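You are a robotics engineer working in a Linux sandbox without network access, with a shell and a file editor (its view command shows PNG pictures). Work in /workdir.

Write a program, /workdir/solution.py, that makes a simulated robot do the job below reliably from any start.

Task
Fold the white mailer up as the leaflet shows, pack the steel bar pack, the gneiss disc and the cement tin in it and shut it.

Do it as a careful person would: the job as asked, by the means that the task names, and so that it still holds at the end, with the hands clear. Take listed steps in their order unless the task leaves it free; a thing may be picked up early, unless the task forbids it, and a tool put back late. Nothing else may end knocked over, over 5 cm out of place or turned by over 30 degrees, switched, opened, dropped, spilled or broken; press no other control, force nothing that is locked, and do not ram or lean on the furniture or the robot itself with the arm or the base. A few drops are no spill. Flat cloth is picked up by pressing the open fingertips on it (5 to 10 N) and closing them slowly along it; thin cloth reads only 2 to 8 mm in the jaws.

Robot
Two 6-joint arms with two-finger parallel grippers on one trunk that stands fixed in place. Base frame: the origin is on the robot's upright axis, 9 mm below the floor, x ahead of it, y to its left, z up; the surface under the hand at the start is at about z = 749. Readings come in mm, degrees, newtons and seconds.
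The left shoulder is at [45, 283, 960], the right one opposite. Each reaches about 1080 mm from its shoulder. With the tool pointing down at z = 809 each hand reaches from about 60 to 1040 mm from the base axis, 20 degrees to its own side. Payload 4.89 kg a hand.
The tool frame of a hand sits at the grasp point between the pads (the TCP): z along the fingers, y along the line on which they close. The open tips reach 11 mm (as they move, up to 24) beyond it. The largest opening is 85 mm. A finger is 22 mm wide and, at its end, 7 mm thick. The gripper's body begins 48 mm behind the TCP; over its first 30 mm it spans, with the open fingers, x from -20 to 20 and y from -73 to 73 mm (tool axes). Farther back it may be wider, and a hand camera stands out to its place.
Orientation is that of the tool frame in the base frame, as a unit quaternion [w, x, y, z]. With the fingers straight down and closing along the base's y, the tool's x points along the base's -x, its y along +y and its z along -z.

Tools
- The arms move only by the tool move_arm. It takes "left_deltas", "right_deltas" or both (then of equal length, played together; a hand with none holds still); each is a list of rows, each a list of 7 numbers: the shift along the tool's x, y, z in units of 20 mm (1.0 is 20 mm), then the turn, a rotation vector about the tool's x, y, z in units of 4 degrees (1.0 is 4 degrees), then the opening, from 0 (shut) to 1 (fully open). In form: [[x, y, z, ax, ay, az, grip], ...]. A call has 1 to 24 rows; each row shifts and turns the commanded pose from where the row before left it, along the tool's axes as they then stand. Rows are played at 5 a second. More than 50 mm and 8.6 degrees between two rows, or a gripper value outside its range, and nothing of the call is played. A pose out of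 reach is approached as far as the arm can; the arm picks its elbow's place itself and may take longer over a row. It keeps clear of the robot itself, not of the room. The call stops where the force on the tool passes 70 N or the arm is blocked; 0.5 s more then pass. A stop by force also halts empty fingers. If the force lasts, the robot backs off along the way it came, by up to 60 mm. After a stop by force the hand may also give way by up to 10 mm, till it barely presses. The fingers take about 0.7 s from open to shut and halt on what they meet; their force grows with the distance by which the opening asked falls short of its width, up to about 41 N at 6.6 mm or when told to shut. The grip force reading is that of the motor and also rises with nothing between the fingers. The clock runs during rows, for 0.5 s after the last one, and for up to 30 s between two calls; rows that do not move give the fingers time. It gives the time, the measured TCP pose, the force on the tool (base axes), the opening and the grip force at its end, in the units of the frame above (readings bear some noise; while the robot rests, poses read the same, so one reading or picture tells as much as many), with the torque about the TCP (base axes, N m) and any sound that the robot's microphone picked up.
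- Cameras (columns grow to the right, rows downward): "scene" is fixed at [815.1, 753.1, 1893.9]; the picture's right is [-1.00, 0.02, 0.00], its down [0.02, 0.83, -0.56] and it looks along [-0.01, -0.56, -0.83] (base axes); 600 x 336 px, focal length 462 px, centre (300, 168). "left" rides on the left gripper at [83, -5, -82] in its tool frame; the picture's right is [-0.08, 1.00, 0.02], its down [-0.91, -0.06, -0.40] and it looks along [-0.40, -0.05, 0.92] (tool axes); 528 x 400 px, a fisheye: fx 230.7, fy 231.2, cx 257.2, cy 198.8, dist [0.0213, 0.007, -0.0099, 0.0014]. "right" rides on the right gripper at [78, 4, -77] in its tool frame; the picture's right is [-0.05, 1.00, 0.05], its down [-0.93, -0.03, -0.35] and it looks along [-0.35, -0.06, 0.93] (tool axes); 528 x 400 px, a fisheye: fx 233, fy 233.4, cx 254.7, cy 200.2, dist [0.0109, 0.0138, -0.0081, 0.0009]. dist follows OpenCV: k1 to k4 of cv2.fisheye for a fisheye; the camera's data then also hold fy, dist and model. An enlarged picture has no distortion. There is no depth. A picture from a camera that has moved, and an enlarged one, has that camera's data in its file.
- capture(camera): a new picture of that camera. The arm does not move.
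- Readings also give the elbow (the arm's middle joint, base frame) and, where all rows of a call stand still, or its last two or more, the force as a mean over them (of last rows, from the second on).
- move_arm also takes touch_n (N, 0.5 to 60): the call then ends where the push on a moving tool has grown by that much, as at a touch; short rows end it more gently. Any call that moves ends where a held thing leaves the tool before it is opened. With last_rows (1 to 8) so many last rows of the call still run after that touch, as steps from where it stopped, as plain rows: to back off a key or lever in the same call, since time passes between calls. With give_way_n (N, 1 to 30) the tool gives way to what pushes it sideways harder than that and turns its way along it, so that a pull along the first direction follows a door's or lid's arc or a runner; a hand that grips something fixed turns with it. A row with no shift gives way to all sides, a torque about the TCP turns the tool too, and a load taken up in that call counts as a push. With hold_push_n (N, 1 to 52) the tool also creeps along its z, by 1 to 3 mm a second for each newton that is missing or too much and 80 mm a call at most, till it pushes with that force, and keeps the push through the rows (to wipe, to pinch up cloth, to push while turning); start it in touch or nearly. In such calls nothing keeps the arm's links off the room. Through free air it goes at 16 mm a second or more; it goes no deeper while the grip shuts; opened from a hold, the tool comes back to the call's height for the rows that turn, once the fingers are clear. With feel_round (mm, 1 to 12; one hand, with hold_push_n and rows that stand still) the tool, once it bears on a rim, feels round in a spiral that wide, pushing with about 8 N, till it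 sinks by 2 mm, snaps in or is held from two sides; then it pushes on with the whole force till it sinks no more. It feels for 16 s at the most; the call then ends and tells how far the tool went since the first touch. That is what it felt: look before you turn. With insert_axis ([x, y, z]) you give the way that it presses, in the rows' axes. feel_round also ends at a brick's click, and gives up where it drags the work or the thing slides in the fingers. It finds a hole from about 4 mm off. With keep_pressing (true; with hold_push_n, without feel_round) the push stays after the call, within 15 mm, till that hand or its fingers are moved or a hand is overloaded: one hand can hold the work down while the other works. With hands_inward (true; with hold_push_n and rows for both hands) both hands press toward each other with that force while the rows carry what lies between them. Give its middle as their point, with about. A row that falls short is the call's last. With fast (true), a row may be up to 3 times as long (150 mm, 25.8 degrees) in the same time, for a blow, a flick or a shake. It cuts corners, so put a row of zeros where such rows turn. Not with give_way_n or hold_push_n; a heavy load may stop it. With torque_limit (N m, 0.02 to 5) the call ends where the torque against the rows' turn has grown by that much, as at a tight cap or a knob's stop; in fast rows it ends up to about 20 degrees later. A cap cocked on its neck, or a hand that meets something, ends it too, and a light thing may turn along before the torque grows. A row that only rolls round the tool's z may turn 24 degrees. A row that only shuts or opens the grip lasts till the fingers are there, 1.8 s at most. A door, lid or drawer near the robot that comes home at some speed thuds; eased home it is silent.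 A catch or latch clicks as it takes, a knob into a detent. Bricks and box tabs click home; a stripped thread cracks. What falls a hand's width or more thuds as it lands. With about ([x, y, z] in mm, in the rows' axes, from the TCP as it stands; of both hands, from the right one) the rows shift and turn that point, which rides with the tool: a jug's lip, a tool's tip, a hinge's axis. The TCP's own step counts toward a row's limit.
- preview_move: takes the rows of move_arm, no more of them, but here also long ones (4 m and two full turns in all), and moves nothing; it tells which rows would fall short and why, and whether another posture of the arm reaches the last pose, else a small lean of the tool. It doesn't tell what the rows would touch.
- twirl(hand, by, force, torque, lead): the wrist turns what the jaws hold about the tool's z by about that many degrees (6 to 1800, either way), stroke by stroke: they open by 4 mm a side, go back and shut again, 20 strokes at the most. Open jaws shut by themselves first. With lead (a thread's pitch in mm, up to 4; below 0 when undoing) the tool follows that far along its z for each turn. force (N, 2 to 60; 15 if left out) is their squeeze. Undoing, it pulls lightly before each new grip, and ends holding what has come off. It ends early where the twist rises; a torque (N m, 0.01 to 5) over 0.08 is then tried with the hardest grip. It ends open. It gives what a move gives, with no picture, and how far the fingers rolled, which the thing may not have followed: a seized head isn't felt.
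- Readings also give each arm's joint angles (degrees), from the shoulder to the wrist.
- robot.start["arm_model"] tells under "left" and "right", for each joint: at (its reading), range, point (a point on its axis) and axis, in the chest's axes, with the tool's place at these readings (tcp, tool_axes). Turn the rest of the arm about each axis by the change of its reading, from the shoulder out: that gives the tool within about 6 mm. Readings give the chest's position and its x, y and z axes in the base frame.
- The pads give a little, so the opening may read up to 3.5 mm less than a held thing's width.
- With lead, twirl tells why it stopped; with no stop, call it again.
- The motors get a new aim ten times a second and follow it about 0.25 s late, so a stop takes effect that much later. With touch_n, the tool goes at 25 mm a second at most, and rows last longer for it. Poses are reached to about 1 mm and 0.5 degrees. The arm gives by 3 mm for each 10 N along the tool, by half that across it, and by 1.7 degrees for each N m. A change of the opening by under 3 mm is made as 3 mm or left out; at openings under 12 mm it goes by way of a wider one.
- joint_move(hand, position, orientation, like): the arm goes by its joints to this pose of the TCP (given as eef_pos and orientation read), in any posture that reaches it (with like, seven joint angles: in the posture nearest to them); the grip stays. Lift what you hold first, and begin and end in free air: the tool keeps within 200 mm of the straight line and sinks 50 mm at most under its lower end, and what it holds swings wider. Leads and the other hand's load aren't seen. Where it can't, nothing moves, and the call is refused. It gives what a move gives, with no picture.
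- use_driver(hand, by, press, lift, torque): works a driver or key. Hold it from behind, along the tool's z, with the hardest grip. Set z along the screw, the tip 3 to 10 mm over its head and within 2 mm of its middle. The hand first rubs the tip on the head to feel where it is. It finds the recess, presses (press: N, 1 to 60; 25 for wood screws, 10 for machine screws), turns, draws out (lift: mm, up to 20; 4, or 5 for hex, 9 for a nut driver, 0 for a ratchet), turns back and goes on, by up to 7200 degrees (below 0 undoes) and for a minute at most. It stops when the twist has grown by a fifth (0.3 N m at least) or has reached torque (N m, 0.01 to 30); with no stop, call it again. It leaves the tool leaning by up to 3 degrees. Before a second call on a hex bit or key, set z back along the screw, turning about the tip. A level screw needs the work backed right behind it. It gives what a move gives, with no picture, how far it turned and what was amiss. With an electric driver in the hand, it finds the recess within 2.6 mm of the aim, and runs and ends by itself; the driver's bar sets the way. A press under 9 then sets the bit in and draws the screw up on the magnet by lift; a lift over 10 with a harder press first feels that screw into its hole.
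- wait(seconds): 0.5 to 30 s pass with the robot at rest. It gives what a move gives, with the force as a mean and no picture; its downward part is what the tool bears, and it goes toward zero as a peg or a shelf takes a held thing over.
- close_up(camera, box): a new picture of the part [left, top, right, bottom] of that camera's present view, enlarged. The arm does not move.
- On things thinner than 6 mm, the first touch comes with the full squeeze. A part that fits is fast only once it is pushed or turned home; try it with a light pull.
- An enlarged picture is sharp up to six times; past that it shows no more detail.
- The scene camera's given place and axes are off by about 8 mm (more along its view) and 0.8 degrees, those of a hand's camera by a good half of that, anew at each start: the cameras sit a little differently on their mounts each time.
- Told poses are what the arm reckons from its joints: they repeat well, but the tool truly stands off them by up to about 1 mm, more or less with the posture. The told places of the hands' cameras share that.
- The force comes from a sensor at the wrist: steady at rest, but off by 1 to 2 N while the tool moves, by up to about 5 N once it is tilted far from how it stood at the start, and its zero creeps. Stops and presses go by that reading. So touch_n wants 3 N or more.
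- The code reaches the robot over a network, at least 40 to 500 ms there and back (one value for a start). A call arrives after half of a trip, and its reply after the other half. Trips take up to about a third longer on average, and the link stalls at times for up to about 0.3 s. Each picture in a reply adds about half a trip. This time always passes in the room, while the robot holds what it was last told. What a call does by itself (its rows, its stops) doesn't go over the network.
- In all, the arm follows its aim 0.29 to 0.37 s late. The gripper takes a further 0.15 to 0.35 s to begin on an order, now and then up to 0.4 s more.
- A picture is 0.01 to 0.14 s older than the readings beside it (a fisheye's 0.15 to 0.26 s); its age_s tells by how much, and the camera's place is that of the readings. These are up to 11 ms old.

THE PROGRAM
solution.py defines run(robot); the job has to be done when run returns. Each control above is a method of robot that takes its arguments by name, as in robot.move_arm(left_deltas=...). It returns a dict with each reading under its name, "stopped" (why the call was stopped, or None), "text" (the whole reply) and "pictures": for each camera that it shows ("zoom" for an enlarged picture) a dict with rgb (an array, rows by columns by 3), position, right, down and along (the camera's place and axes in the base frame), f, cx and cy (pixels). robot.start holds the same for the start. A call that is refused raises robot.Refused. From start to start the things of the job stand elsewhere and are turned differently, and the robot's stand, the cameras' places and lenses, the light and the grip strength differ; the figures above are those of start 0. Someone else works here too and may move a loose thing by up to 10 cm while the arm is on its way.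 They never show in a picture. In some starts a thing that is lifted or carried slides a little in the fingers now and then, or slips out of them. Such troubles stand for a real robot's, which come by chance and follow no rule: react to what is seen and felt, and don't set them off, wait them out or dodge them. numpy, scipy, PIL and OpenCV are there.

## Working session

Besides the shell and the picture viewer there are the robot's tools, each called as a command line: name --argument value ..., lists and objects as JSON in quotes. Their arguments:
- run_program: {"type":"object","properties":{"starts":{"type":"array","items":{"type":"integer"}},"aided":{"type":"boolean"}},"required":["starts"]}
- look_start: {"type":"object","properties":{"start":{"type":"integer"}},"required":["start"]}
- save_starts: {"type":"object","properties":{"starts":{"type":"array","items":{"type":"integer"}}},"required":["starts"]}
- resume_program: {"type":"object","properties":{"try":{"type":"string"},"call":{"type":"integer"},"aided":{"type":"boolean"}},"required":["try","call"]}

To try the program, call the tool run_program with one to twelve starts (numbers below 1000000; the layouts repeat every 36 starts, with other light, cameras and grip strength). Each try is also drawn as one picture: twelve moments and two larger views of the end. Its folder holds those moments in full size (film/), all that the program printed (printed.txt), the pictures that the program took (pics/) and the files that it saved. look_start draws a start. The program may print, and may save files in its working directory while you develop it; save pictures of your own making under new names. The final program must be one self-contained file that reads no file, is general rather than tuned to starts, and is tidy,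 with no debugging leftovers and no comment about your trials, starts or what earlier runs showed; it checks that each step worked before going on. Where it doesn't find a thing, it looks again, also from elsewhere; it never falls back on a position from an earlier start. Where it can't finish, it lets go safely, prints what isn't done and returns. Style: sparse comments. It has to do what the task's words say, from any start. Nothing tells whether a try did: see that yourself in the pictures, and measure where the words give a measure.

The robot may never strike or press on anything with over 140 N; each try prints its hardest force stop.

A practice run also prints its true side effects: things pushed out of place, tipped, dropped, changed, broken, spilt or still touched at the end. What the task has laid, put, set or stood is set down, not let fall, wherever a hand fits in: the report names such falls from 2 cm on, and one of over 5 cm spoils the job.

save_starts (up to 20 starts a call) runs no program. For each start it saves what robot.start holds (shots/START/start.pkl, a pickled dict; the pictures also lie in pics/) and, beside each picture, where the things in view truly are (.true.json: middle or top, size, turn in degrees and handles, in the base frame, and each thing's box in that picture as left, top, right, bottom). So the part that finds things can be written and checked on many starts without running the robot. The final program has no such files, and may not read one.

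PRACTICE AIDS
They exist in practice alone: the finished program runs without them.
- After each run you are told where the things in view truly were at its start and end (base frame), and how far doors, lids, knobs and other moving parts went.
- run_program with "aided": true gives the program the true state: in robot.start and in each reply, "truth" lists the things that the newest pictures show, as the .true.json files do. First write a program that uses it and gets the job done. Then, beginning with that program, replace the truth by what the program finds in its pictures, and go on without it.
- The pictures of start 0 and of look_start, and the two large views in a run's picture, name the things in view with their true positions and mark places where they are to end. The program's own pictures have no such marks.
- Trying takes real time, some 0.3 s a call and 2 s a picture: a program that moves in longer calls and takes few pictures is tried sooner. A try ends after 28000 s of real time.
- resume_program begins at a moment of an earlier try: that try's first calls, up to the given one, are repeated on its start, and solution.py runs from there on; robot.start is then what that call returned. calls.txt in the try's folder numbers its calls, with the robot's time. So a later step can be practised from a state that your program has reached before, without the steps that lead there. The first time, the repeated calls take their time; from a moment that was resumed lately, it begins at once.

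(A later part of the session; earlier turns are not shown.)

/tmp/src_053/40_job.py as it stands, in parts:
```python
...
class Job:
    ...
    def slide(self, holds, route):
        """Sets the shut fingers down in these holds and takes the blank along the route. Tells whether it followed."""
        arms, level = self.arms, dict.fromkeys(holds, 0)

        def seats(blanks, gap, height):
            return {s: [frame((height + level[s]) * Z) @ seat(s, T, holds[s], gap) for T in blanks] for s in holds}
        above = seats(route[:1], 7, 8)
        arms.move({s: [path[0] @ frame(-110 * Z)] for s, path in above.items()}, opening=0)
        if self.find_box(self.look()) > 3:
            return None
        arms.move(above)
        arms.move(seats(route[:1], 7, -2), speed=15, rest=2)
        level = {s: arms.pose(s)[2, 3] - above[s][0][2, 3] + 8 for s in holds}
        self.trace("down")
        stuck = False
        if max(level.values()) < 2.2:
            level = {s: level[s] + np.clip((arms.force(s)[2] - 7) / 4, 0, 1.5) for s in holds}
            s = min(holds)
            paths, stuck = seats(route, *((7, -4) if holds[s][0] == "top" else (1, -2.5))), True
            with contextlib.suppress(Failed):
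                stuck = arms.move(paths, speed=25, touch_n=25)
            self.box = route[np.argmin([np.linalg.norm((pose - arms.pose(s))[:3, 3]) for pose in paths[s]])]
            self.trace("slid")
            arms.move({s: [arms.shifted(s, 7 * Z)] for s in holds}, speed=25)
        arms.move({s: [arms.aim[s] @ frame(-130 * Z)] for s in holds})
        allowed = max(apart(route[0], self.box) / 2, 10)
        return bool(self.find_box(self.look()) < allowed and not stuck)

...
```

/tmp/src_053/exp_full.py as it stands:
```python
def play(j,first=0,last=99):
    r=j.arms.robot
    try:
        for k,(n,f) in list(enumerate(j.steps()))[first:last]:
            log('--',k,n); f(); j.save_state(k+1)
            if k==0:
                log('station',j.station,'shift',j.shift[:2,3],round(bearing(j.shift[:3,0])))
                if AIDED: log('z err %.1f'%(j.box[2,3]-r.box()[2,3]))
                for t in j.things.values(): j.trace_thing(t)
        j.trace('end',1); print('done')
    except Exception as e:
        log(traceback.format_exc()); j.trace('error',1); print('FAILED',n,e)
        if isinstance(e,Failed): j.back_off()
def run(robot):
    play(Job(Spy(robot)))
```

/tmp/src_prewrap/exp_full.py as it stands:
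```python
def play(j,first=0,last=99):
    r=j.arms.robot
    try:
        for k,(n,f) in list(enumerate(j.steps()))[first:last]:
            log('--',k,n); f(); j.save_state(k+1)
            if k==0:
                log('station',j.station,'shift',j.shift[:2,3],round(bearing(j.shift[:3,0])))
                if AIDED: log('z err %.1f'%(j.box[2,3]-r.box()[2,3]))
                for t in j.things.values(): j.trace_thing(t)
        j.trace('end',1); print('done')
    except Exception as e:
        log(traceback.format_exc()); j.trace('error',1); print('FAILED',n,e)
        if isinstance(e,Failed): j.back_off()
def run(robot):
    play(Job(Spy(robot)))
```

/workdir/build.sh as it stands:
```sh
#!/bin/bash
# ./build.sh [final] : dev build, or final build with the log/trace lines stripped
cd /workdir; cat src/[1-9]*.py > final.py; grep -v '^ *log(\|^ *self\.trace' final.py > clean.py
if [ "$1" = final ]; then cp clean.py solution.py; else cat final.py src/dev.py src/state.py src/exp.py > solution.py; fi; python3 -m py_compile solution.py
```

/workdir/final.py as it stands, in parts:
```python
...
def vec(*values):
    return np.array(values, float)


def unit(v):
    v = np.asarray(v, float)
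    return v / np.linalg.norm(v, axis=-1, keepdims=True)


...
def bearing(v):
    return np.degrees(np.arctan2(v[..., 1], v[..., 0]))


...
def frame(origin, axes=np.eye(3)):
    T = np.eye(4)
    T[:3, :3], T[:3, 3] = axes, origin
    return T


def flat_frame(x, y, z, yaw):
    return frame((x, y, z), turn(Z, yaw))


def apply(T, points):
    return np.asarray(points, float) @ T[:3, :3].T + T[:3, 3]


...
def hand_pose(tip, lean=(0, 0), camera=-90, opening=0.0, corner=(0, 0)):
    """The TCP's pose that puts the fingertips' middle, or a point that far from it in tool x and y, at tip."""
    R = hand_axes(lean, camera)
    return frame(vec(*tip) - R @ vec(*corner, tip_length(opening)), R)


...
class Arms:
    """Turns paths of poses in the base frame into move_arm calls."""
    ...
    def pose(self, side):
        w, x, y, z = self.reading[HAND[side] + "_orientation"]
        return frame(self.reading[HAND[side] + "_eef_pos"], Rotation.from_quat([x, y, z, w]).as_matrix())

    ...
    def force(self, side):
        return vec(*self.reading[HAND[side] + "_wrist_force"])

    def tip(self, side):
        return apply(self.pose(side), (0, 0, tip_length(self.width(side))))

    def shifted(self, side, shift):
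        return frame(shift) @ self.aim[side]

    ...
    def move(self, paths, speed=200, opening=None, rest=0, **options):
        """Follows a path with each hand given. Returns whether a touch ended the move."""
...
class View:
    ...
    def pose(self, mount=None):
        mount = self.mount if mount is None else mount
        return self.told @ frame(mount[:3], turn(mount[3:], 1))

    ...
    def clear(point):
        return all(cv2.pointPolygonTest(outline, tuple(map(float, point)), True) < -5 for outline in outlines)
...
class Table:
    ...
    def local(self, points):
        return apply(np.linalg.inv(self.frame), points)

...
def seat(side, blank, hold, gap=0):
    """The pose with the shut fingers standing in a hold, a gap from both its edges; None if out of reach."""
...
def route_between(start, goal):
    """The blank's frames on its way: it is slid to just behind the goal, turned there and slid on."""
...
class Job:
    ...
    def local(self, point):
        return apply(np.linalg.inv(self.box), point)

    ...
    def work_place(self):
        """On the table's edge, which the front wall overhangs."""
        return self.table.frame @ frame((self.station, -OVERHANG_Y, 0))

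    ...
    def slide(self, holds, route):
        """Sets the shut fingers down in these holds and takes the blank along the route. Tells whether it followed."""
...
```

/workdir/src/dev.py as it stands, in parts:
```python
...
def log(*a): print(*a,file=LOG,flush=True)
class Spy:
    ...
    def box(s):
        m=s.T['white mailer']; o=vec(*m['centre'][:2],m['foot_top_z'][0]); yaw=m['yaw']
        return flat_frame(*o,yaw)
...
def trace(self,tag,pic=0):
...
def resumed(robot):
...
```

View /workdir/pics/m.png

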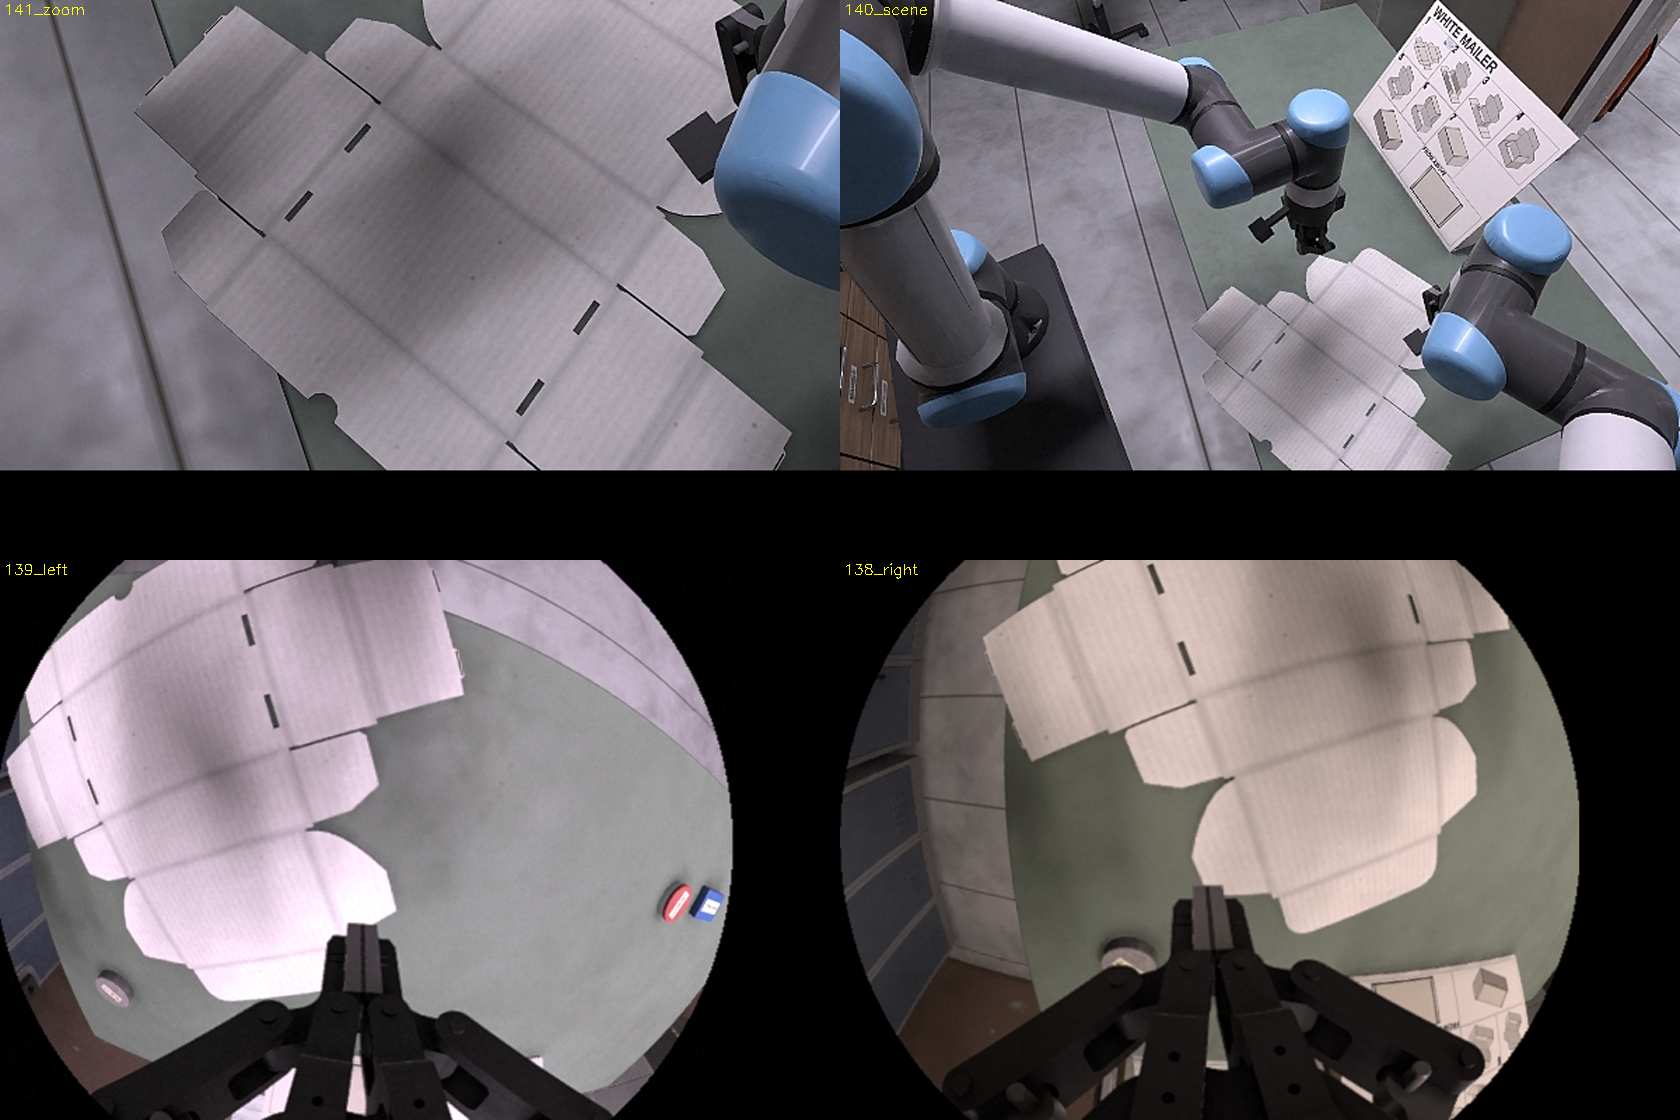

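```bash
cd /workdir && cat > src/exp.py <<'EOF'
def run(robot):
    r,j=resumed(robot); arms=j.arms
    z=j.box[2,3]; j.box=r.box(); j.box[2,3]=z
    route=route_between(j.box,j.work_place())[:8]
    holds={1: ('wing', 1), -1: ('wing', -1)}
    level=dict.fromkeys(holds,0)
    def seats(blanks, gap, height):
        return {s: [frame((height + level[s]) * Z) @ seat(s, T, holds[s], gap) for T in blanks] for s in holds}
    above = seats(route[:1], 7, 8)
    arms.move(above)
    arms.move(seats(route[:1], 7, -2), speed=15, rest=2)
    level = {s: arms.pose(s)[2, 3] - above[s][0][2, 3] + 8 for s in holds}
    fine=[]
    for a,b in zip(route,route[1:]):
        for t in (0,.25,.5,.75):
            fine.append(flat_frame(*(a[:3,3]*(1-t)+b[:3,3]*t),bearing(a[:3,0])*(1-t)+bearing(b[:3,0])*t))
    for T in fine:
        j.box=T
        st=arms.move(seats([T],1,-2.5),speed=25,touch_n=50)
        j.trace('s')
        log('     tab',j.table.local(apply(r.box(),[(-236,-17,0),(-156,-68,0),(236,-40,0),(236,40,0)]))[:,:2].ravel(),[(n,r.T[n].get('now')) for n in r.live if abs(r.T[n].get('now',0))>.05])
        if np.linalg.norm(arms.force(-1))>50: break
    arms.move({s: [arms.shifted(s, 7 * Z)] for s in holds}, speed=25)
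EOF
./build.sh
```

```text
(no output)
```

resume_program --try "054_start143" --call 101 --aided true

```text
start 143: the program ran to its end; ended at 181 s after 32 calls; force stops 0; side effects: none; picture: runs/056_start143/film.png
truly, at the start (base frame, mm): white mailer middle [595.0, 439.0, 734.0], turned -57.0 degrees; steel bar pack middle [611.0, 789.0, 741.0], turned 82.0 degrees; white mailer inside top [598.0, 441.0, 736.0], turned -57.0 degrees; gneiss disc middle [486.0, 79.0, 742.0], turned -135.0 degrees; cement tin middle [560.0, 158.0, 741.0], turned 159.0 degrees; white mailer left outer wall middle [521.0, 552.0, 734.0], turned to 0.0 degrees (shut 90.0, open 0.0); white mailer left wall top middle [502.0, 581.0, 734.0], turned to 0.0 degrees (shut 90.0, open 0.0); white mailer left inner wall middle [483.0, 610.0, 734.0], turned to 0.0 degrees (shut 90.0, open 0.0); white mailer left back ear middle [602.0, 596.0, 734.0], turned to 0.0 degrees (shut 90.0, open 0.0); white mailer left front ear middle [448.0, 496.0, 734.0], turned to -0.0 degrees (shut 90.0, open 0.0); white mailer back wall middle [673.0, 490.0, 734.0], turned to -0.0 degrees (shut 90.0, open 0.0); white mailer left lid wing middle [687.0, 637.0, 734.0], turned to 0.0 degrees (shut 90.0, open 0.0); white mailer front wall middle [517.0, 388.0, 734.0], turned to 0.0 degrees (shut 90.0, open 0.0); white mailer right front ear middle [588.0, 282.0, 734.0], turned to -0.0 degrees (shut 90.0, open 0.0); white mailer lid middle [749.0, 540.0, 734.0], turned to -0.0 degrees (shut 90.0, open 0.0); white mailer right inner wall middle [707.0, 268.0, 734.0], turned to 0.0 degrees (shut 90.0, open 0.0)
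truly, at the end (base frame, mm): white mailer middle [472.0, 113.0, 734.0], turned -87.0 degrees; steel bar pack middle [611.0, 789.0, 741.0], turned 82.0 degrees; white mailer inside top [476.0, 113.0, 736.0], turned -87.0 degrees; gneiss disc middle [813.0, -43.0, 742.0], turned -135.0 degrees; cement tin middle [605.0, 678.0, 741.0], turned 159.0 degrees; white mailer right back ear middle [570.0, -10.0, 734.0], turned to 0.0 degrees (shut 90.0, open 0.0); white mailer left back ear middle [557.0, 244.0, 734.0], turned to 0.0 degrees (shut 90.0, open 0.0); white mailer left lid wing middle [651.0, 237.0, 734.0], turned to 0.0 degrees (shut 90.0, open 0.0); white mailer right lid wing middle [663.0, 6.0, 734.0], turned to -0.0 degrees (shut 90.0, open 0.0); white mailer right outer wall middle [478.0, -22.0, 734.0], turned to 0.0 degrees (shut 90.0, open 0.0); white mailer back wall middle [565.0, 117.0, 734.0], turned to -0.0 degrees (shut 90.0, open 0.0); white mailer left outer wall middle [465.0, 247.0, 734.0], turned to 0.0 degrees (shut 90.0, open 0.0); white mailer lid middle [656.0, 122.0, 734.0], turned to 0.0 degrees (shut 90.0, open 0.0); white mailer right wall top middle [480.0, -57.0, 734.0], turned to 0.1 degrees (shut 90.0, open 0.0); white mailer left wall top middle [463.0, 282.0, 734.0], turned to 0.1 degrees (shut 90.0, open 0.0); white mailer right inner wall middle [482.0, -91.0, 734.0], turned to 0.0 degrees (shut 90.0, open 0.0)
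truly, parts that move: white mailer left outer wall turns from 90 (shut) to 0 (open) degrees: 0 at the start, 0 to 0 on the way, 0 at the end; white mailer left wall top turns from 90 (shut) to 0 (open) degrees: 0 at the start, 0 to 0.1 on the way, 0.1 at the end; white mailer left inner wall turns from 90 (shut) to 0 (open) degrees: 0 at the start, -0.1 to 0 on the way, -0.1 at the end; white mailer left back ear turns from 90 (shut) to 0 (open) degrees: 0 at the start, 0 to 0 on the way, 0 at the end; white mailer left front ear turns from 90 (shut) to 0 (open) degrees: -0 at the start, -0 to -0 on the way, -0 at the end; white mailer back wall turns from 90 (shut) to 0 (open) degrees: -0 at the start, -0 to -0 on the way, -0 at the end; white mailer left lid wing turns from 90 (shut) to 0 (open) degrees: 0 at the start, 0 to 0 on the way, 0 at the end; white mailer front wall turns from 90 (shut) to 0 (open) degrees: 0 at the start, 0 to 0 on the way, 0 at the end
```

```bash
cd /workdir && cat runs/056_start143/log.txt | cut -c1-260
```

```text
  4 156.2 s          l[-130  134    0] e2 w0 F[-4  1  6] r[130 136   0] e3 w0 F[3 2 6] box [1 0 0 0] 
     tab [-372.4  -26.4 -277.9  -17.9   15.2  244.   -33.8  307.3] [('left wall top', 0.1), ('right wall top', 0.1), ('left inner wall', -0.1)]
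  5 157.1 s          l[-130  135    0] e2 w0 F[-4  1  5] r[129 136   0] e3 w0 F[3 1 7] box [2 1 0 0] 
     tab [-372.4  -26.4 -277.9  -17.9   15.2  244.   -33.8  307.3] [('left wall top', 0.1), ('right wall top', 0.1), ('left inner wall', -0.1)]
  6 158.0 s          l[-129  135    0] e3 w0 F[0 2 5] r[129 136   0] e3 w0 F[3 1 6] box [3 1 0 0] 
     tab [-372.4  -26.4 -277.9  -17.9   15.2  244.   -33.8  307.3] [('left wall top', 0.1), ('right wall top', 0.1), ('left inner wall', -0.1)]
  7 158.9 s          l[-129  135    0] e3 w0 F[2 2 4] r[130 136   0] e3 w0 F[3 1 7] box [3 1 0 0] 
     tab [-372.4  -26.4 -277.9  -17.9   15.2  244.   -33.8  307.3] [('left wall top', 0.1), ('right wall top', 0.1), ('left inner wall', -0.1)]
  8 159.8 s          l[-128  135    0] e3 w0 F[2 2 4] r[129 137   0] e3 w0 F[4 1 6] box [4 2 0 0] 
     tab [-372.4  -26.4 -277.9  -17.9   15.2  244.   -33.8  307.3] [('left wall top', 0.1), ('right wall top', 0.1), ('left inner wall', -0.1)]
  9 160.7 s          l[-130  134    0] e2 w0 F[-1 -3  7] r[128 137   0] e3 w0 F[-1  4  5] box [5 1 1 0] 
     tab [-372.2  -27.4 -277.7  -18.9   15.3  243.   -33.6  306.3] [('right wall top', 0.1), ('left wall top', 0.1), ('left inner wall', -0.1)]
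 10 161.6 s          l[-130  133    0] e3 w0 F[-3 -3  7] r[128 137   0] e4 w0 F[-2  3  5] box [5 0 1 0] 
     tab [-375.8  -25.5 -281.2  -18.6   16.4  238.2  -31.4  302.3] [('right wall top', 0.1), ('left wall top', 0.1), ('left inner wall', -0.1)]
 11 162.5 s          l[-131  134    0] e3 w0 F[-3 -3  6] r[127 136   0] e3 w0 F[-3  2  5] box [6 1 2 0] 
     tab [-378.5  -22.3 -283.7  -17.1   18.3  234.4  -28.4  299.4] [('right wall top', 0.1), ('left wall top', 0.1), ('left inner wall', -0.1)]
 12 163.3 s          l[-131  134    0] e3 w0 F[-3 -4  7] r[128 136   0] e3 w0 F[-3  3  5] box [7 0 2 0] 
     tab [-380.9  -20.1 -286.1  -16.5   20.2  229.7  -25.3  295.4] [('right wall top', 0.1), ('left wall top', 0.1)]
 13 164.2 s          l[-131  133    0] e3 w0 F[-3 -4  7] r[128 136   0] e4 w0 F[-3  2  5] box [ 8 -1  2  0] 
     tab [-383.3  -17.9 -288.5  -15.9   22.1  224.9  -22.3  291.4] [('right wall top', 0.1), ('left wall top', 0.1)]
 14 165.1 s          l[-131  134    0] e3 w0 F[-2 -3  6] r[128 136   0] e4 w0 F[-3  3  5] box [8 0 2 0] 
     tab [-386.8  -14.7 -291.9  -14.4   22.8  220.9  -20.4  288.2] [('right wall top', 0.1), ('left wall top', 0.1)]
 15 166.0 s          l[-131  134    0] e2 w0 F[-2 -4  6] r[128 137   0] e4 w0 F[-3  3  6] box [7 0 2 0] 
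     tab [-391.1  -12.7 -296.2  -14.1   22.6  215.8  -19.5  283.8] [('right wall top', 0.1), ('left wall top', 0.1)]
 16 166.9 s          l[-131  134    0] e3 w0 F[-3 -4  6] r[128 136   0] e3 w0 F[-3  3  5] box [ 7 -1  1  0] 
     tab [-396.6   -7.1 -301.9  -11.7   24.7  206.8  -14.9  276.3] [('right wall top', 0.1), ('left wall top', 0.1)]
 17 167.8 s          l[-131  133    0] e3 w0 F[-3 -4  7] r[128 136   0] e3 w0 F[-1  3  5] box [7 0 2 0] 
     tab [-399.9   -3.8 -305.2  -10.1   25.2  202.7  -13.3  272.9] [('right wall top', 0.1), ('left wall top', 0.1)]
 18 168.7 s          l[-131  133    0] e2 w0 F[-3 -3  7] r[128 136   0] e4 w0 F[-2  3  5] box [ 7 -1  2  0] 
     tab [-402.9   -1.4 -308.4   -9.4   25.6  197.6  -11.5  268.5] [('right wall top', 0.1), ('left wall top', 0.1)]
 19 169.6 s          l[-131  134    0] e2 w0 F[-2 -4  7] r[128 136   0] e4 w0 F[-2  2  5] box [7 0 2 0] 
     tab [-407.1    1.8 -312.7   -7.8   24.9  193.3  -11.   264.8] [('right wall top', 0.1), ('left wall top', 0.1)]
 20 170.4 s          l[-131  133    0] e3 w0 F[-3 -4  7] r[128 136   0] e4 w0 F[-2  3  5] box [ 7 -1  2  0] 
     tab [-410.     4.2 -315.8   -7.    25.3  188.2   -9.4  260.3] [('right wall top', 0.1), ('left wall top', 0.1)]
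 21 171.4 s          l[-131  133    0] e3 w0 F[-2 -4  6] r[129 136   0] e3 w0 F[-3  3  5] box [7 0 2 0] 
     tab [-413.     7.7 -319.    -5.2   25.4  184.    -8.   256.7] [('right wall top', 0.1), ('left wall top', 0.1)]
 22 172.3 s          l[-131  134    0] e2 w0 F[-2 -3  6] r[128 136   0] e3 w0 F[-2  3  5] box [6 0 1 0] 
     tab [-418.8   14.7 -325.4   -1.5   25.5  175.6   -5.4  249.4] [('right wall top', 0.1), ('left wall top', 0.1)]
 23 173.1 s          l[-131  133    0] e3 w0 F[-3 -3  6] r[128 135   0] e3 w0 F[-2  3  6] box [6 0 2 0] 
     tab [-421.5   17.3 -328.3   -0.6   25.6  170.4   -4.   244.7] [('right wall top', 0.1), ('left wall top', 0.1)]
 24 174.0 s          l[-131  133    0] e3 w0 F[-2 -2  6] r[128 135   0] e3 w0 F[-1  3  5] box [5 0 2 0] 
     tab [-425.2   20.7 -332.4    1.3   24.4  166.    -3.9  240.8] [('right wall top', 0.1), ('left wall top', 0.1)]
 25 174.9 s          l[-131  133    0] e2 w0 F[-3 -3  6] r[128 135   0] e4 w0 F[-2  3  6] box [5 0 2 0] 
     tab [-428.9   24.1 -336.4    3.1   23.2  161.6   -3.8  236.9] [('right wall top', 0.1), ('left wall top', 0.1)]
 26 175.8 s          l[-131  133    0] e2 w0 F[-3 -3  7] r[128 135   0] e4 w0 F[-2  3  6] box [5 0 1 0] 
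     tab [-433.    30.6 -341.2    6.4   23.7  152.2   -0.6  228.4] [('right wall top', 0.1), ('left wall top', 0.1)]
 27 176.7 s          l[-131  133    0] e2 w0 F[-3 -4  7] r[128 135   0] e4 w0 F[-2  3  5] box [4 0 1 0] 
     tab [-436.4   34.2 -345.2    8.3   22.3  147.8   -0.7  224.4] [('right wall top', 0.1), ('left wall top', 0.1)]
 28 177.6 s          l[-130  133    0] e3 w0 F[-3 -4  6] r[127 135   0] e4 w0 F[-1  3  5] box [4 0 2 0] 
     tab [-438.9   37.9 -348.1   10.4   21.7  143.5    0.1  220.5] [('right wall top', 0.1), ('left wall top', 0.1)]
 29 178.5 s          l[-130  133    0] e3 w0 F[-3 -3  6] r[127 134   0] e3 w0 F[-3  3  6] box [3 0 1 0] 
     tab [-443.5   45.4 -353.7   14.8   20.5  134.8    1.6  212.6] [('right wall top', 0.1), ('left wall top', 0.1)]
 30 179.4 s          l[-130  133    0] e2 w0 F[-3 -3  6] r[128 135   0] e4 w0 F[-2  3  5] box [4 1 1 0] 
     tab [-445.7   49.2 -356.5   17.    19.8  130.5    2.2  208.6] [('right wall top', 0.1), ('left wall top', 0.1)]
 31 180.3 s          l[-131  132    0] e3 w0 F[-3 -3  7] r[127 135   0] e4 w0 F[-2  3  5] box [4 0 1 0] 
     tab [-447.7   52.  -359.    18.3   19.1  125.2    2.9  203.5] [('right wall top', 0.1), ('left wall top', 0.1)]
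```

```bash
cd /workdir && cat > src/exp.py <<'EOF'
_mv=Arms.move
def mv(self,paths,**k):
    if k.get('touch_n')==25: k['touch_n']=42
    return _mv(self,paths,**k)
Arms.move=mv
def run(robot):
    r,j=resumed(robot)
    z=j.box[2,3]; j.box=r.box(); j.box[2,3]=z
    for k in range(3):
        route=route_between(j.box,j.work_place())[:24]
        if len(route)<5: break
        log('route',len(route),j.box[:3,3],bearing(j.box[:3,0]),j.work_place()[:3,3],bearing(j.work_place()[:3,0]),j.table.local(j.box[:3,3]))
        log(j.slide({1: ('wing', 1), -1: ('wing', -1)},route))
        log('     tab',j.table.local(apply(r.box(),[(-236,-17,0),(-156,-68,0),(236,-40,0),(236,40,0)]))[:,:2].ravel(),[(n,r.T[n].get('now')) for n in r.live if abs(r.T[n].get('now',0))>.05])
EOF
./build.sh
```

```text
(no output)
```

resume_program --try "054_start143" --call 101 --aided true

```text
start 143: the program ran to its end; ended at 169 s after 16 calls; force stops 0; side effects: none; picture: runs/057_start143/film.png
truly, at the start (base frame, mm): white mailer middle [595.0, 439.0, 734.0], turned -57.0 degrees; steel bar pack middle [611.0, 789.0, 741.0], turned 82.0 degrees; white mailer inside top [598.0, 441.0, 736.0], turned -57.0 degrees; gneiss disc middle [486.0, 79.0, 742.0], turned -135.0 degrees; cement tin middle [560.0, 158.0, 741.0], turned 159.0 degrees; white mailer left outer wall middle [521.0, 552.0, 734.0], turned to 0.0 degrees (shut 90.0, open 0.0); white mailer left wall top middle [502.0, 581.0, 734.0], turned to 0.0 degrees (shut 90.0, open 0.0); white mailer left inner wall middle [483.0, 610.0, 734.0], turned to 0.0 degrees (shut 90.0, open 0.0); white mailer left back ear middle [602.0, 596.0, 734.0], turned to 0.0 degrees (shut 90.0, open 0.0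); white mailer left front ear middle [448.0, 496.0, 734.0], turned to -0.0 degrees (shut 90.0, open 0.0); white mailer back wall middle [673.0, 490.0, 734.0], turned to -0.0 degrees (shut 90.0, open 0.0); white mailer left lid wing middle [687.0, 637.0, 734.0], turned to 0.0 degrees (shut 90.0, open 0.0); white mailer front wall middle [517.0, 388.0, 734.0], turned to 0.0 degrees (shut 90.0, open 0.0); white mailer right front ear middle [588.0, 282.0, 734.0], turned to -0.0 degrees (shut 90.0, open 0.0); white mailer lid middle [749.0, 540.0, 734.0], turned to -0.0 degrees (shut 90.0, open 0.0); white mailer right inner wall middle [707.0, 268.0, 734.0], turned to 0.0 degrees (shut 90.0, open 0.0)
truly, at the end (base frame, mm): white mailer middle [437.0, 131.0, 734.0], turned -99.0 degrees; steel bar pack middle [611.0, 789.0, 741.0], turned 82.0 degrees; white mailer inside top [441.0, 130.0, 736.0], turned -99.0 degrees; gneiss disc middle [813.0, -43.0, 742.0], turned -135.0 degrees; cement tin middle [605.0, 678.0, 741.0], turned 159.0 degrees; white mailer right back ear middle [508.0, -9.0, 734.0], turned to 0.0 degrees (shut 90.0, open 0.0); white mailer left back ear middle [547.0, 243.0, 734.0], turned to 0.0 degrees (shut 90.0, open 0.0); white mailer right lid wing middle [603.0, -11.0, 734.0], turned to 0.0 degrees (shut 90.0, open 0.0); white mailer left lid wing middle [638.0, 217.0, 734.0], turned to 0.0 degrees (shut 90.0, open 0.0); white mailer left outer wall middle [457.0, 264.0, 734.0], turned to -0.0 degrees (shut 90.0, open 0.0); white mailer right outer wall middle [417.0, -3.0, 734.0], turned to -0.0 degrees (shut 90.0, open 0.0); white mailer back wall middle [529.0, 117.0, 734.0], turned to -0.0 degrees (shut 90.0, open 0.0); white mailer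 left wall top middle [463.0, 299.0, 734.0], turned to 0.1 degrees (shut 90.0, open 0.0); white mailer right wall top middle [411.0, -37.0, 734.0], turned to 0.1 degrees (shut 90.0, open 0.0); white mailer lid middle [619.0, 103.0, 734.0], turned to 0.0 degrees (shut 90.0, open 0.0); white mailer left inner wall middle [468.0, 332.0, 734.0], turned to -0.1 degrees (shut 90.0, open 0.0)
truly, parts that move: white mailer left outer wall turns from 90 (shut) to 0 (open) degrees: 0 at the start, 0 to 0 on the way, -0 at the end; white mailer left wall top turns from 90 (shut) to 0 (open) degrees: 0 at the start, 0 to 0.1 on the way, 0.1 at the end; white mailer left inner wall turns from 90 (shut) to 0 (open) degrees: 0 at the start, -0.1 to 0 on the way, -0.1 at the end; white mailer left back ear turns from 90 (shut) to 0 (open) degrees: 0 at the start, 0 to 0 on the way, 0 at the end; white mailer left front ear turns from 90 (shut) to 0 (open) degrees: -0 at the start, -0 to -0 on the way, -0 at the end; white mailer back wall turns from 90 (shut) to 0 (open) degrees: -0 at the start, -0 to -0 on the way, -0 at the end; white mailer left lid wing turns from 90 (shut) to 0 (open) degrees: 0 at the start, 0 to 0 on the way, 0 at the end; white mailer front wall turns from 90 (shut) to 0 (open) degrees: 0 at the start, 0 to 0 on the way, 0 at the end
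```

```bash
cd /workdir && cat runs/057_start143/log.txt | cut -c1-260
```

```text
route 13 [482.   87.  732.6] -61.0 [438.2 132.3 732.6] -98.70000000000013 [-196.9  130.2    0. ]
   box agreed 0.91
  8 156.8 down       l[-146  140    0] e2 w0 F[-1  0  5] r[147 139   0] e2 w0 F[-1 -1  3] box [0 0 0 0] 
 10 164.6 slid       l[-129  136    0] e4 w0 F[0 6 7] r[131 136   0] e3 w0 F[0 4 7] box [1 4 0 0] 
   box agreed 0.96
True
     tab [-469.6   63.3 -389.9   11.9    2.2   37.8    2.6  117.8] [('left wall top', 0.1), ('right wall top', 0.1), ('left inner wall', -0.1)]
```

```bash
cd /workdir && cat > src/exp.py <<'EOF'
_mv=Arms.move
LIM=[25]
def mv(self,paths,**k):
    if k.get('touch_n')==25: k['touch_n']=LIM[0]
    return _mv(self,paths,**k)
Arms.move=mv
def run(robot):
    r,j=resumed(robot)
    z=j.box[2,3]; j.box=r.box(); j.box[2,3]=z; first=j.box.copy()
    H={1: ('wing', 1), -1: ('wing', -1)}
    def tab(): log('     tab',j.table.local(apply(r.box(),[(-236,-17,0),(-156,-68,0),(236,-40,0),(236,40,0)]))[:,:2].ravel(),[(n,r.T[n].get('now')) for n in r.live if abs(r.T[n].get('now',0))>.05])
    def line(a,b,n): return [flat_frame(*(a[:3,3]*(1-t)+b[:3,3]*t),bearing(a[:3,0])*(1-t)+bearing(b[:3,0])*t) for t in np.linspace(0,1,n)]
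    goal=route_between(j.box,j.work_place())[6]
    for k in range(6):
        for lim in (25,42,42,55):
            LIM[0]=lim
            ok=j.slide(H,line(j.box,goal,6)); log('PASS',k,lim,ok); tab()
            if ok: break
        j.slide(H,line(j.box,first,6))
EOF
./build.sh
```

```text
(no output)
```

resume_program --try "054_start143" --call 101 --aided true

```text
start 143: the program ran to its end; ended at 407 s after 253 calls; force stops 1, the hardest at 70 N; side effects: none; picture: runs/058_start143/film.png
truly, at the start (base frame, mm): white mailer middle [595.0, 439.0, 734.0], turned -57.0 degrees; steel bar pack middle [611.0, 789.0, 741.0], turned 82.0 degrees; white mailer inside top [598.0, 441.0, 736.0], turned -57.0 degrees; gneiss disc middle [486.0, 79.0, 742.0], turned -135.0 degrees; cement tin middle [560.0, 158.0, 741.0], turned 159.0 degrees; white mailer left outer wall middle [521.0, 552.0, 734.0], turned to 0.0 degrees (shut 90.0, open 0.0); white mailer left wall top middle [502.0, 581.0, 734.0], turned to 0.0 degrees (shut 90.0, open 0.0); white mailer left inner wall middle [483.0, 610.0, 734.0], turned to 0.0 degrees (shut 90.0, open 0.0); white mailer left back ear middle [602.0, 596.0, 734.0], turned to 0.0 degrees (shut 90.0, open 0.0); white mailer left front ear middle [448.0, 496.0, 734.0], turned to -0.0 degrees (shut 90.0, open 0.0); white mailer back wall middle [673.0, 490.0, 734.0], turned to -0.0 degrees (shut 90.0, open 0.0); white mailer left lid wing middle [687.0, 637.0, 734.0], turned to 0.0 degrees (shut 90.0, open 0.0); white mailer front wall middle [517.0, 388.0, 734.0], turned to 0.0 degrees (shut 90.0, open 0.0); white mailer right front ear middle [588.0, 282.0, 734.0], turned to -0.0 degrees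 (shut 90.0, open 0.0); white mailer lid middle [749.0, 540.0, 734.0], turned to -0.0 degrees (shut 90.0, open 0.0); white mailer right inner wall middle [707.0, 268.0, 734.0], turned to 0.0 degrees (shut 90.0, open 0.0)
truly, at the end (base frame, mm): white mailer middle [479.0, 90.0, 734.0], turned -62.0 degrees; steel bar pack middle [611.0, 789.0, 741.0], turned 82.0 degrees; white mailer inside top [482.0, 92.0, 736.0], turned -62.0 degrees; gneiss disc middle [813.0, -43.0, 742.0], turned -135.0 degrees; cement tin middle [605.0, 678.0, 741.0], turned 159.0 degrees; white mailer left back ear middle [501.0, 245.0, 734.0], turned to 0.0 degrees (shut 90.0, open 0.0); white mailer right back ear middle [619.0, 19.0, 734.0], turned to 0.0 degrees (shut 90.0, open 0.0); white mailer right lid wing middle [696.0, 74.0, 734.0], turned to 0.0 degrees (shut 90.0, open 0.0); white mailer left lid wing middle [589.0, 278.0, 734.0], turned to 0.0 degrees (shut 90.0, open 0.0); white mailer left outer wall middle [416.0, 209.0, 734.0], turned to 0.0 degrees (shut 90.0, open 0.0); white mailer back wall middle [561.0, 133.0, 734.0], turned to -0.0 degrees (shut 90.0, open 0.0); white mailer lid middle [642.0, 175.0, 734.0], turned to 0.0 degrees (shut 90.0, open 0.0); white mailer right outer wall middle [541.0, -30.0, 734.0], turned to 0.0 degrees (shut 90.0, open 0.0); white mailer left wall top middle [400.0, 240.0, 734.0], turned to 0.1 degrees (shut 90.0, open 0.0); white mailer right wall top middle [557.0, -61.0, 734.0], turned to 0.1 degrees (shut 90.0, open 0.0); white mailer left inner wall middle [384.0, 271.0, 734.0], turned to -0.1 degrees (shut 90.0, open 0.0)
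truly, parts that move: white mailer left outer wall turns from 90 (shut) to 0 (open) degrees: 0 at the start, 0 to 0.2 on the way, 0 at the end; white mailer left wall top turns from 90 (shut) to 0 (open) degrees: 0 at the start, 0 to 0.1 on the way, 0.1 at the end; white mailer left inner wall turns from 90 (shut) to 0 (open) degrees: 0 at the start, -0.1 to 0 on the way, -0.1 at the end; white mailer left back ear turns from 90 (shut) to 0 (open) degrees: 0 at the start, 0 to 0.2 on the way, 0 at the end; white mailer left front ear turns from 90 (shut) to 0 (open) degrees: -0 at the start, -0 to -0 on the way, -0 at the end; white mailer back wall turns from 90 (shut) to 0 (open) degrees: -0 at the start, -0 to -0 on the way, -0 at the end; white mailer left lid wing turns from 90 (shut) to 0 (open) degrees: 0 at the start, 0 to 0.1 on the way, 0 at the end; white mailer front wall turns from 90 (shut) to 0 (open) degrees: 0 at the start, 0 to 0 on the way, 0 at the end
```

```bash
cd /workdir && grep "PASS\|tab\|>>" runs/058_start143/log.txt | cut -c1-200
```

```text
      >> 9 stopped in row 10 (left hand): the force on the tool passed its limit at 70 N (the readings are from after the stop); the commanded pose is now the measured one
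PASS 0 25 False
     tab [-389.4  -10.4 -294.6  -11.8   24.2  218.   -17.8  286.1] [('right wall top', 0.1), ('left wall top', 0.1)]
PASS 0 42 True
     tab [-441.1   40.6 -350.7   11.6   21.3  138.2    1.   215.5] [('left outer wall', 0.1), ('right wall top', 0.1), ('left wall top', 0.1)]
      >> 51 stopped in row 10 (left hand): the force on the tool changed by as much as was asked; the commanded pose now lies on the row's line, as far along as the tool got
PASS 1 25 False
     tab [-402.    -3.1 -307.4   -9.4   23.   203.4  -15.4  273.6] [('right wall top', 0.1), ('left wall top', 0.1), ('left inner wall', -0.1)]
PASS 1 42 True
     tab [-437.6   36.1 -346.8    8.6   23.   141.6    1.4  218.7] [('right wall top', 0.1), ('left wall top', 0.1)]
      >> 93 stopped in row 7 (left hand): the force on the tool changed by as much as was asked; the commanded pose now lies on the row's line, as far along as the tool got
PASS 2 25 False
     tab [-382.9  -20.4 -288.1  -16.8   18.2  229.4  -27.3  295.1] [('left wall top', 0.1), ('right wall top', 0.1), ('left inner wall', -0.1)]
PASS 2 42 True
     tab [-438.8   39.  -348.5    9.9   23.6  136.5    3.3  213.9] [('right back ear', 0.1), ('left lid wing', 0.1), ('left outer wall', 0.2), ('left wall top', 0.1)]
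      >> 135 stopped in row 8 (left hand): the force on the tool changed by as much as was asked; the commanded pose now lies on the row's line, as far along as the tool got
PASS 3 25 False
     tab [-389.5  -17.2 -294.6  -16.9   20.1  218.5  -23.1  285.8] [('left wall top', 0.1), ('left inner wall', -0.1)]
PASS 3 42 True
     tab [-439.9   39.8 -349.6   10.8   22.5  137.3    2.2  214.7] [('left wall top', 0.1)]
      >> 177 stopped in row 10 (left hand): the force on the tool changed by as much as was asked; the commanded pose now lies on the row's line, as far along as the tool got
PASS 4 25 False
     tab [-397.9   -5.2 -303.2   -9.9   23.5  208.6  -16.2  278.1] [('left wall top', 0.1), ('left inner wall', -0.1)]
PASS 4 42 True
     tab [-437.4   35.1 -346.6    7.6   23.2  140.6    1.5  217.7] [('right back ear', 0.2), ('left back ear', 0.2), ('left outer wall', 0.2), ('right wall top', 0.1), ('left wall top', 0.1)]
      >> 219 stopped in row 11 (left hand): the force on the tool changed by as much as was asked; the commanded pose now lies on the row's line, as far along as the tool got
PASS 5 25 False
     tab [-399.8   -4.7 -305.1  -11.1   25.3  201.7  -13.1  271.9] [('left wall top', 0.1), ('right wall top', 0.1), ('left inner wall', -0.1)]
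PASS 5 42 True
     tab [-437.7   37.  -346.9    9.6   22.9  142.6    1.2  219.6] [('right wall top', 0.1), ('left wall top', 0.1)]
```

```bash
cd /workdir; cat > src/exp.py <<'EOF'
_mv=Arms.move
V={}
def mv(self,paths,**k):
    if k.get('touch_n')==25:
        k['touch_n']=V.get('lim',25); k['speed']=V.get('speed',25)
        paths={s:[frame(V.get('up',0)*Z)@T for T in p] for s,p in paths.items()}
    return _mv(self,paths,**k)
Arms.move=mv
def leanings(side, tip, camera=180):
    toward = unit(vec(60, -420 * side) - tip[:2])
    return (hand_pose(tip, lean * toward, camera+V.get('cam',0)*(side<0)) for lean in range(V.get('lean',0)*(side<0), 37, 3))
def run(robot):
    r,j=resumed(robot)
    z=j.box[2,3]; j.box=r.box(); j.box[2,3]=z; first=j.box.copy()
    H={1: ('wing', 1), -1: ('wing', -1)}
    def line(a,b,n): return [flat_frame(*(a[:3,3]*(1-t)+b[:3,3]*t),bearing(a[:3,0])*(1-t)+bearing(b[:3,0])*t) for t in np.linspace(0,1,n)]
    goal=route_between(j.box,j.work_place())[6]
    for v in 2*[dict(lean=12),dict(lean=24),dict(lean=-21),dict(up=1.5),dict(speed=10),dict(cam=-90)]:
        V.clear(); V.update(v,lim=16)
        try:
            ok=j.slide(H,line(j.box,goal,6)); log('PASS',v,ok)
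            ok=j.slide(H,line(j.box,first,6)); log('BACK',v,ok)
        except Exception as e: log('PASS error',v,e)
EOF
./build.sh
```

```text
(no output)
```

resume_program --try "054_start143" --call 101 --aided true

```text
start 143: the program ran to its end; ended at 496 s after 339 calls; force stops 0; side effects: none; picture: runs/059_start143/film.png
truly, at the start (base frame, mm): white mailer middle [595.0, 439.0, 734.0], turned -57.0 degrees; steel bar pack middle [611.0, 789.0, 741.0], turned 82.0 degrees; white mailer inside top [598.0, 441.0, 736.0], turned -57.0 degrees; gneiss disc middle [486.0, 79.0, 742.0], turned -135.0 degrees; cement tin middle [560.0, 158.0, 741.0], turned 159.0 degrees; white mailer left outer wall middle [521.0, 552.0, 734.0], turned to 0.0 degrees (shut 90.0, open 0.0); white mailer left wall top middle [502.0, 581.0, 734.0], turned to 0.0 degrees (shut 90.0, open 0.0); white mailer left inner wall middle [483.0, 610.0, 734.0], turned to 0.0 degrees (shut 90.0, open 0.0); white mailer left back ear middle [602.0, 596.0, 734.0], turned to 0.0 degrees (shut 90.0, open 0.0); white mailer left front ear middle [448.0, 496.0, 734.0], turned to -0.0 degrees (shut 90.0, open 0.0); white mailer back wall middle [673.0, 490.0, 734.0], turned to -0.0 degrees (shut 90.0, open 0.0); white mailer left lid wing middle [687.0, 637.0, 734.0], turned to 0.0 degrees (shut 90.0, open 0.0); white mailer front wall middle [517.0, 388.0, 734.0], turned to 0.0 degrees (shut 90.0, open 0.0); white mailer right front ear middle [588.0, 282.0, 734.0], turned to -0.0 degrees (shut 90.0, open 0.0); white mailer lid middle [749.0, 540.0, 734.0], turned to -0.0 degrees (shut 90.0, open 0.0); white mailer right inner wall middle [707.0, 268.0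, 734.0], turned to 0.0 degrees (shut 90.0, open 0.0)
truly, at the end (base frame, mm): white mailer middle [481.0, 88.0, 734.0], turned -62.0 degrees; white mailer inside top [484.0, 90.0, 736.0], turned -62.0 degrees; gneiss disc middle [813.0, -43.0, 742.0], turned -135.0 degrees; white mailer left back ear middle [502.0, 244.0, 734.0], turned to 0.0 degrees (shut 90.0, open 0.0); white mailer right back ear middle [622.0, 19.0, 734.0], turned to 0.0 degrees (shut 90.0, open 0.0); white mailer right lid wing middle [699.0, 73.0, 734.0], turned to 0.0 degrees (shut 90.0, open 0.0); white mailer left lid wing middle [590.0, 277.0, 734.0], turned to 0.0 degrees (shut 90.0, open 0.0); white mailer back wall middle [563.0, 132.0, 734.0], turned to -0.0 degrees (shut 90.0, open 0.0); white mailer left outer wall middle [417.0, 207.0, 734.0], turned to 0.0 degrees (shut 90.0, open 0.0); white mailer lid middle [644.0, 175.0, 734.0], turned to 0.0 degrees (shut 90.0, open 0.0); white mailer right outer wall middle [544.0, -31.0, 734.0], turned to -0.0 degrees (shut 90.0, open 0.0); white mailer left wall top middle [401.0, 238.0, 734.0], turned to 0.1 degrees (shut 90.0, open 0.0); white mailer right wall top middle [561.0, -62.0, 734.0], turned to 0.1 degrees (shut 90.0, open 0.0); white mailer left inner wall middle [385.0, 269.0, 734.0], turned to -0.1 degrees (shut 90.0, open 0.0); white mailer right inner wall middle [577.0, -92.0, 734.0], turned to 0.0 degrees (shut 90.0, open 0.0); white mailer tuck flap middle [721.0, 216.0, 734.0], turned to 0.0 degrees (shut 90.0, open 0.0)
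truly, parts that move: white mailer left outer wall turns from 90 (shut) to 0 (open) degrees: 0 at the start, 0 to 0 on the way, 0 at the end; white mailer left wall top turns from 90 (shut) to 0 (open) degrees: 0 at the start, 0 to 0.1 on the way, 0.1 at the end; white mailer left inner wall turns from 90 (shut) to 0 (open) degrees: 0 at the start, -0.1 to 0 on the way, -0.1 at the end; white mailer left back ear turns from 90 (shut) to 0 (open) degrees: 0 at the start, 0 to 0 on the way, 0 at the end; white mailer left front ear turns from 90 (shut) to 0 (open) degrees: -0 at the start, -0 to -0 on the way, -0 at the end; white mailer back wall turns from 90 (shut) to 0 (open) degrees: -0 at the start, -0 to -0 on the way, -0 at the end; white mailer left lid wing turns from 90 (shut) to 0 (open) degrees: 0 at the start, 0 to 0 on the way, 0 at the end; white mailer front wall turns from 90 (shut) to 0 (open) degrees: 0 at the start, 0 to 0 on the way, 0 at the end
```

```bash
cd /workdir && grep "PASS\|BACK\|slid\|>>" runs/059_start143/log.txt | cut -c1-140
```

```text
      >> 9 touch
  9 159.1 slid       l[-115  138    2] e0 w0 F[2 2 4] r[130 131   0] e0 w0 F[ 0 -3  3] box [ 1  0 -1  0] 
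PASS {'lean': 12} False
 23 171.8 slid       l[-116  136    2] e3 w0 F[3 1 4] r[129 135   0] e3 w0 F[ 3 -1  5] box [ 0  1 -1  0] 
BACK {'lean': 12} True
      >> 37 touch
 37 185.4 slid       l[-104  135    5] e0 w0 F[ 2 -1  2] r[129 135   0] e0 w0 F[ 1 -3  2] box [5 0 1 0] 
PASS {'lean': 24} False
 51 198.7 slid       l[-104  137    4] e3 w0 F[5 2 5] r[130 133   0] e3 w0 F[ 2 -3  6] box [ 0  0 -1  0] 
BACK {'lean': 24} True
      >> 65 touch
 65 212.8 slid       l[-117  122    4] e0 w0 F[0 2 3] r[129 135   0] e0 w0 F[ 1 -2  2] box [ 1  0 -1  0] 
PASS {'lean': -21} False
      >> 79 touch
 79 225.9 slid       l[-115  124    4] e0 w0 F[-4 -2  6] r[127 137   0] e0 w0 F[-2  1  3] box [0 2 0 0] 
BACK {'lean': -21} False
      >> 93 touch
 93 240.4 slid       l[-129  134    0] e0 w0 F[1 1 2] r[129 134   0] e0 w0 F[ 0 -1  0] box [4 0 0 0] 
PASS {'up': 1.5} False
107 254.6 slid       l[-130  134    0] e1 w0 F[1 1 3] r[129 134   0] e1 w0 F[ 2 -3  5] box [-3 -2 -1  0] 
BACK {'up': 1.5} True
      >> 121 touch
121 270.2 slid       l[-127  139    0] e0 w0 F[1 1 2] r[131 131   0] e0 w0 F[ 0 -1  0] box [4 0 0 0] 
PASS {'speed': 10} False
135 285.7 slid       l[-130  134    0] e2 w0 F[0 3 3] r[130 134   0] e3 w0 F[ 2 -4  7] box [-3 -2 -2  0] 
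BACK {'speed': 10} True
      >> 149 touch
149 300.9 slid       l[-121  138    0] e0 w0 F[2 2 4] r[132 131   0] e0 w0 F[0 0 1] box [-1  1 -3  0] 
PASS {'cam': -90} False
163 314.2 slid       l[-123  134    0] e3 w0 F[-2  4  6] r[128 137   0] e2 w0 F[ 1 -4  6] box [-3  0 -1  0] 
BACK {'cam': -90} True
      >> 177 touch
177 329.7 slid       l[-118  132    2] e0 w0 F[2 1 3] r[126 138   0] e0 w0 F[ 1 -3  5] box [ 6 -1  2  0] 
PASS {'lean': 12} False
      >> 191 touch
191 342.8 slid       l[-116  135    2] e0 w0 F[-1 -2  3] r[129 135   0] e0 w0 F[-2  2  4] box [0 0 1 0] 
BACK {'lean': 12} False
      >> 205 touch
205 356.9 slid       l[-103  131    6] e0 w0 F[ 1  0 -1] r[128 137   0] e0 w0 F[ 1 -2  4] box [ 7 -2  2  0] 
PASS {'lean': 24} False
      >> 219 touch
219 370.4 slid       l[-104  135    5] e0 w0 F[ 0 -2  2] r[129 135   0] e0 w0 F[-1  1  2] box [2 1 1 0] 
BACK {'lean': 24} False
233 385.5 slid       l[-114  119    4] e3 w0 F[-3 -5 10] r[128 132   0] e3 w0 F[-2  4  5] box [ 3 -1  1  0] 
PASS {'lean': -21} True
      >> 247 touch
247 398.6 slid       l[-111  125    4] e0 w0 F[-4 -3  6] r[130 129   0] e0 w0 F[-1  2  3] box [-3  2 -2  0] 
BACK {'lean': -21} False
261 412.0 slid       l[-130  132    0] e2 w0 F[-2 -1  3] r[129 131   0] e2 w0 F[-1  2  2] box [ 1 -1  0  0] 
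PASS {'up': 1.5} True
275 427.0 slid       l[-130  133    0] e2 w0 F[1 3 2] r[129 134   0] e1 w0 F[ 1 -2  3] box [-4 -3 -1  0] 
BACK {'up': 1.5} True
      >> 290 touch
290 445.3 slid       l[-131  132    0] e0 w0 F[1 2 3] r[130 134   0] e0 w0 F[ 1 -3  5] box [ 7 -2  2  0] 
PASS {'speed': 10} False
305 463.6 slid       l[-128  136    0] e3 w0 F[2 4 6] r[129 134   0] e2 w0 F[ 2 -3  6] box [-2  0 -1  0] 
BACK {'speed': 10} True
      >> 319 touch
319 478.7 slid       l[-125  134    0] e0 w0 F[1 0 0] r[131 135   0] e0 w0 F[0 0 0] box [1 1 0 0] 
PASS {'cam': -90} False
333 491.5 slid       l[-123  133    0] e3 w0 F[-4  2  6] r[130 137   0] e3 w0 F[ 2 -2  7] box [1 0 0 0] 
BACK {'cam': -90} True
```

```bash
cd /workdir; sed -i 's/stuck = arms.move(paths, speed=25, touch_n=25)/stuck = arms.move(paths, speed=25, touch_n=42)/' src/40_job.py; cp src/exp_full.py src/exp.py; ./build.sh; grep -c "touch_n=42" solution.py; cat ev.sh
```

```text
1
#!/bin/bash
# ./ev.sh RUN : events of all starts of a run
cd /workdir; grep -n '!!\|>>' runs/$1_start*/log.txt | grep -v 'touch$\|heard' | sed 's/runs.[0-9]*_start//; s/.log.txt//; s/  */ /g; s/approached as far as the arm can//; s/; the commanded pose is now the measured one//; s/the held thing left the tool/LEFT/' | cut -c1-170
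```

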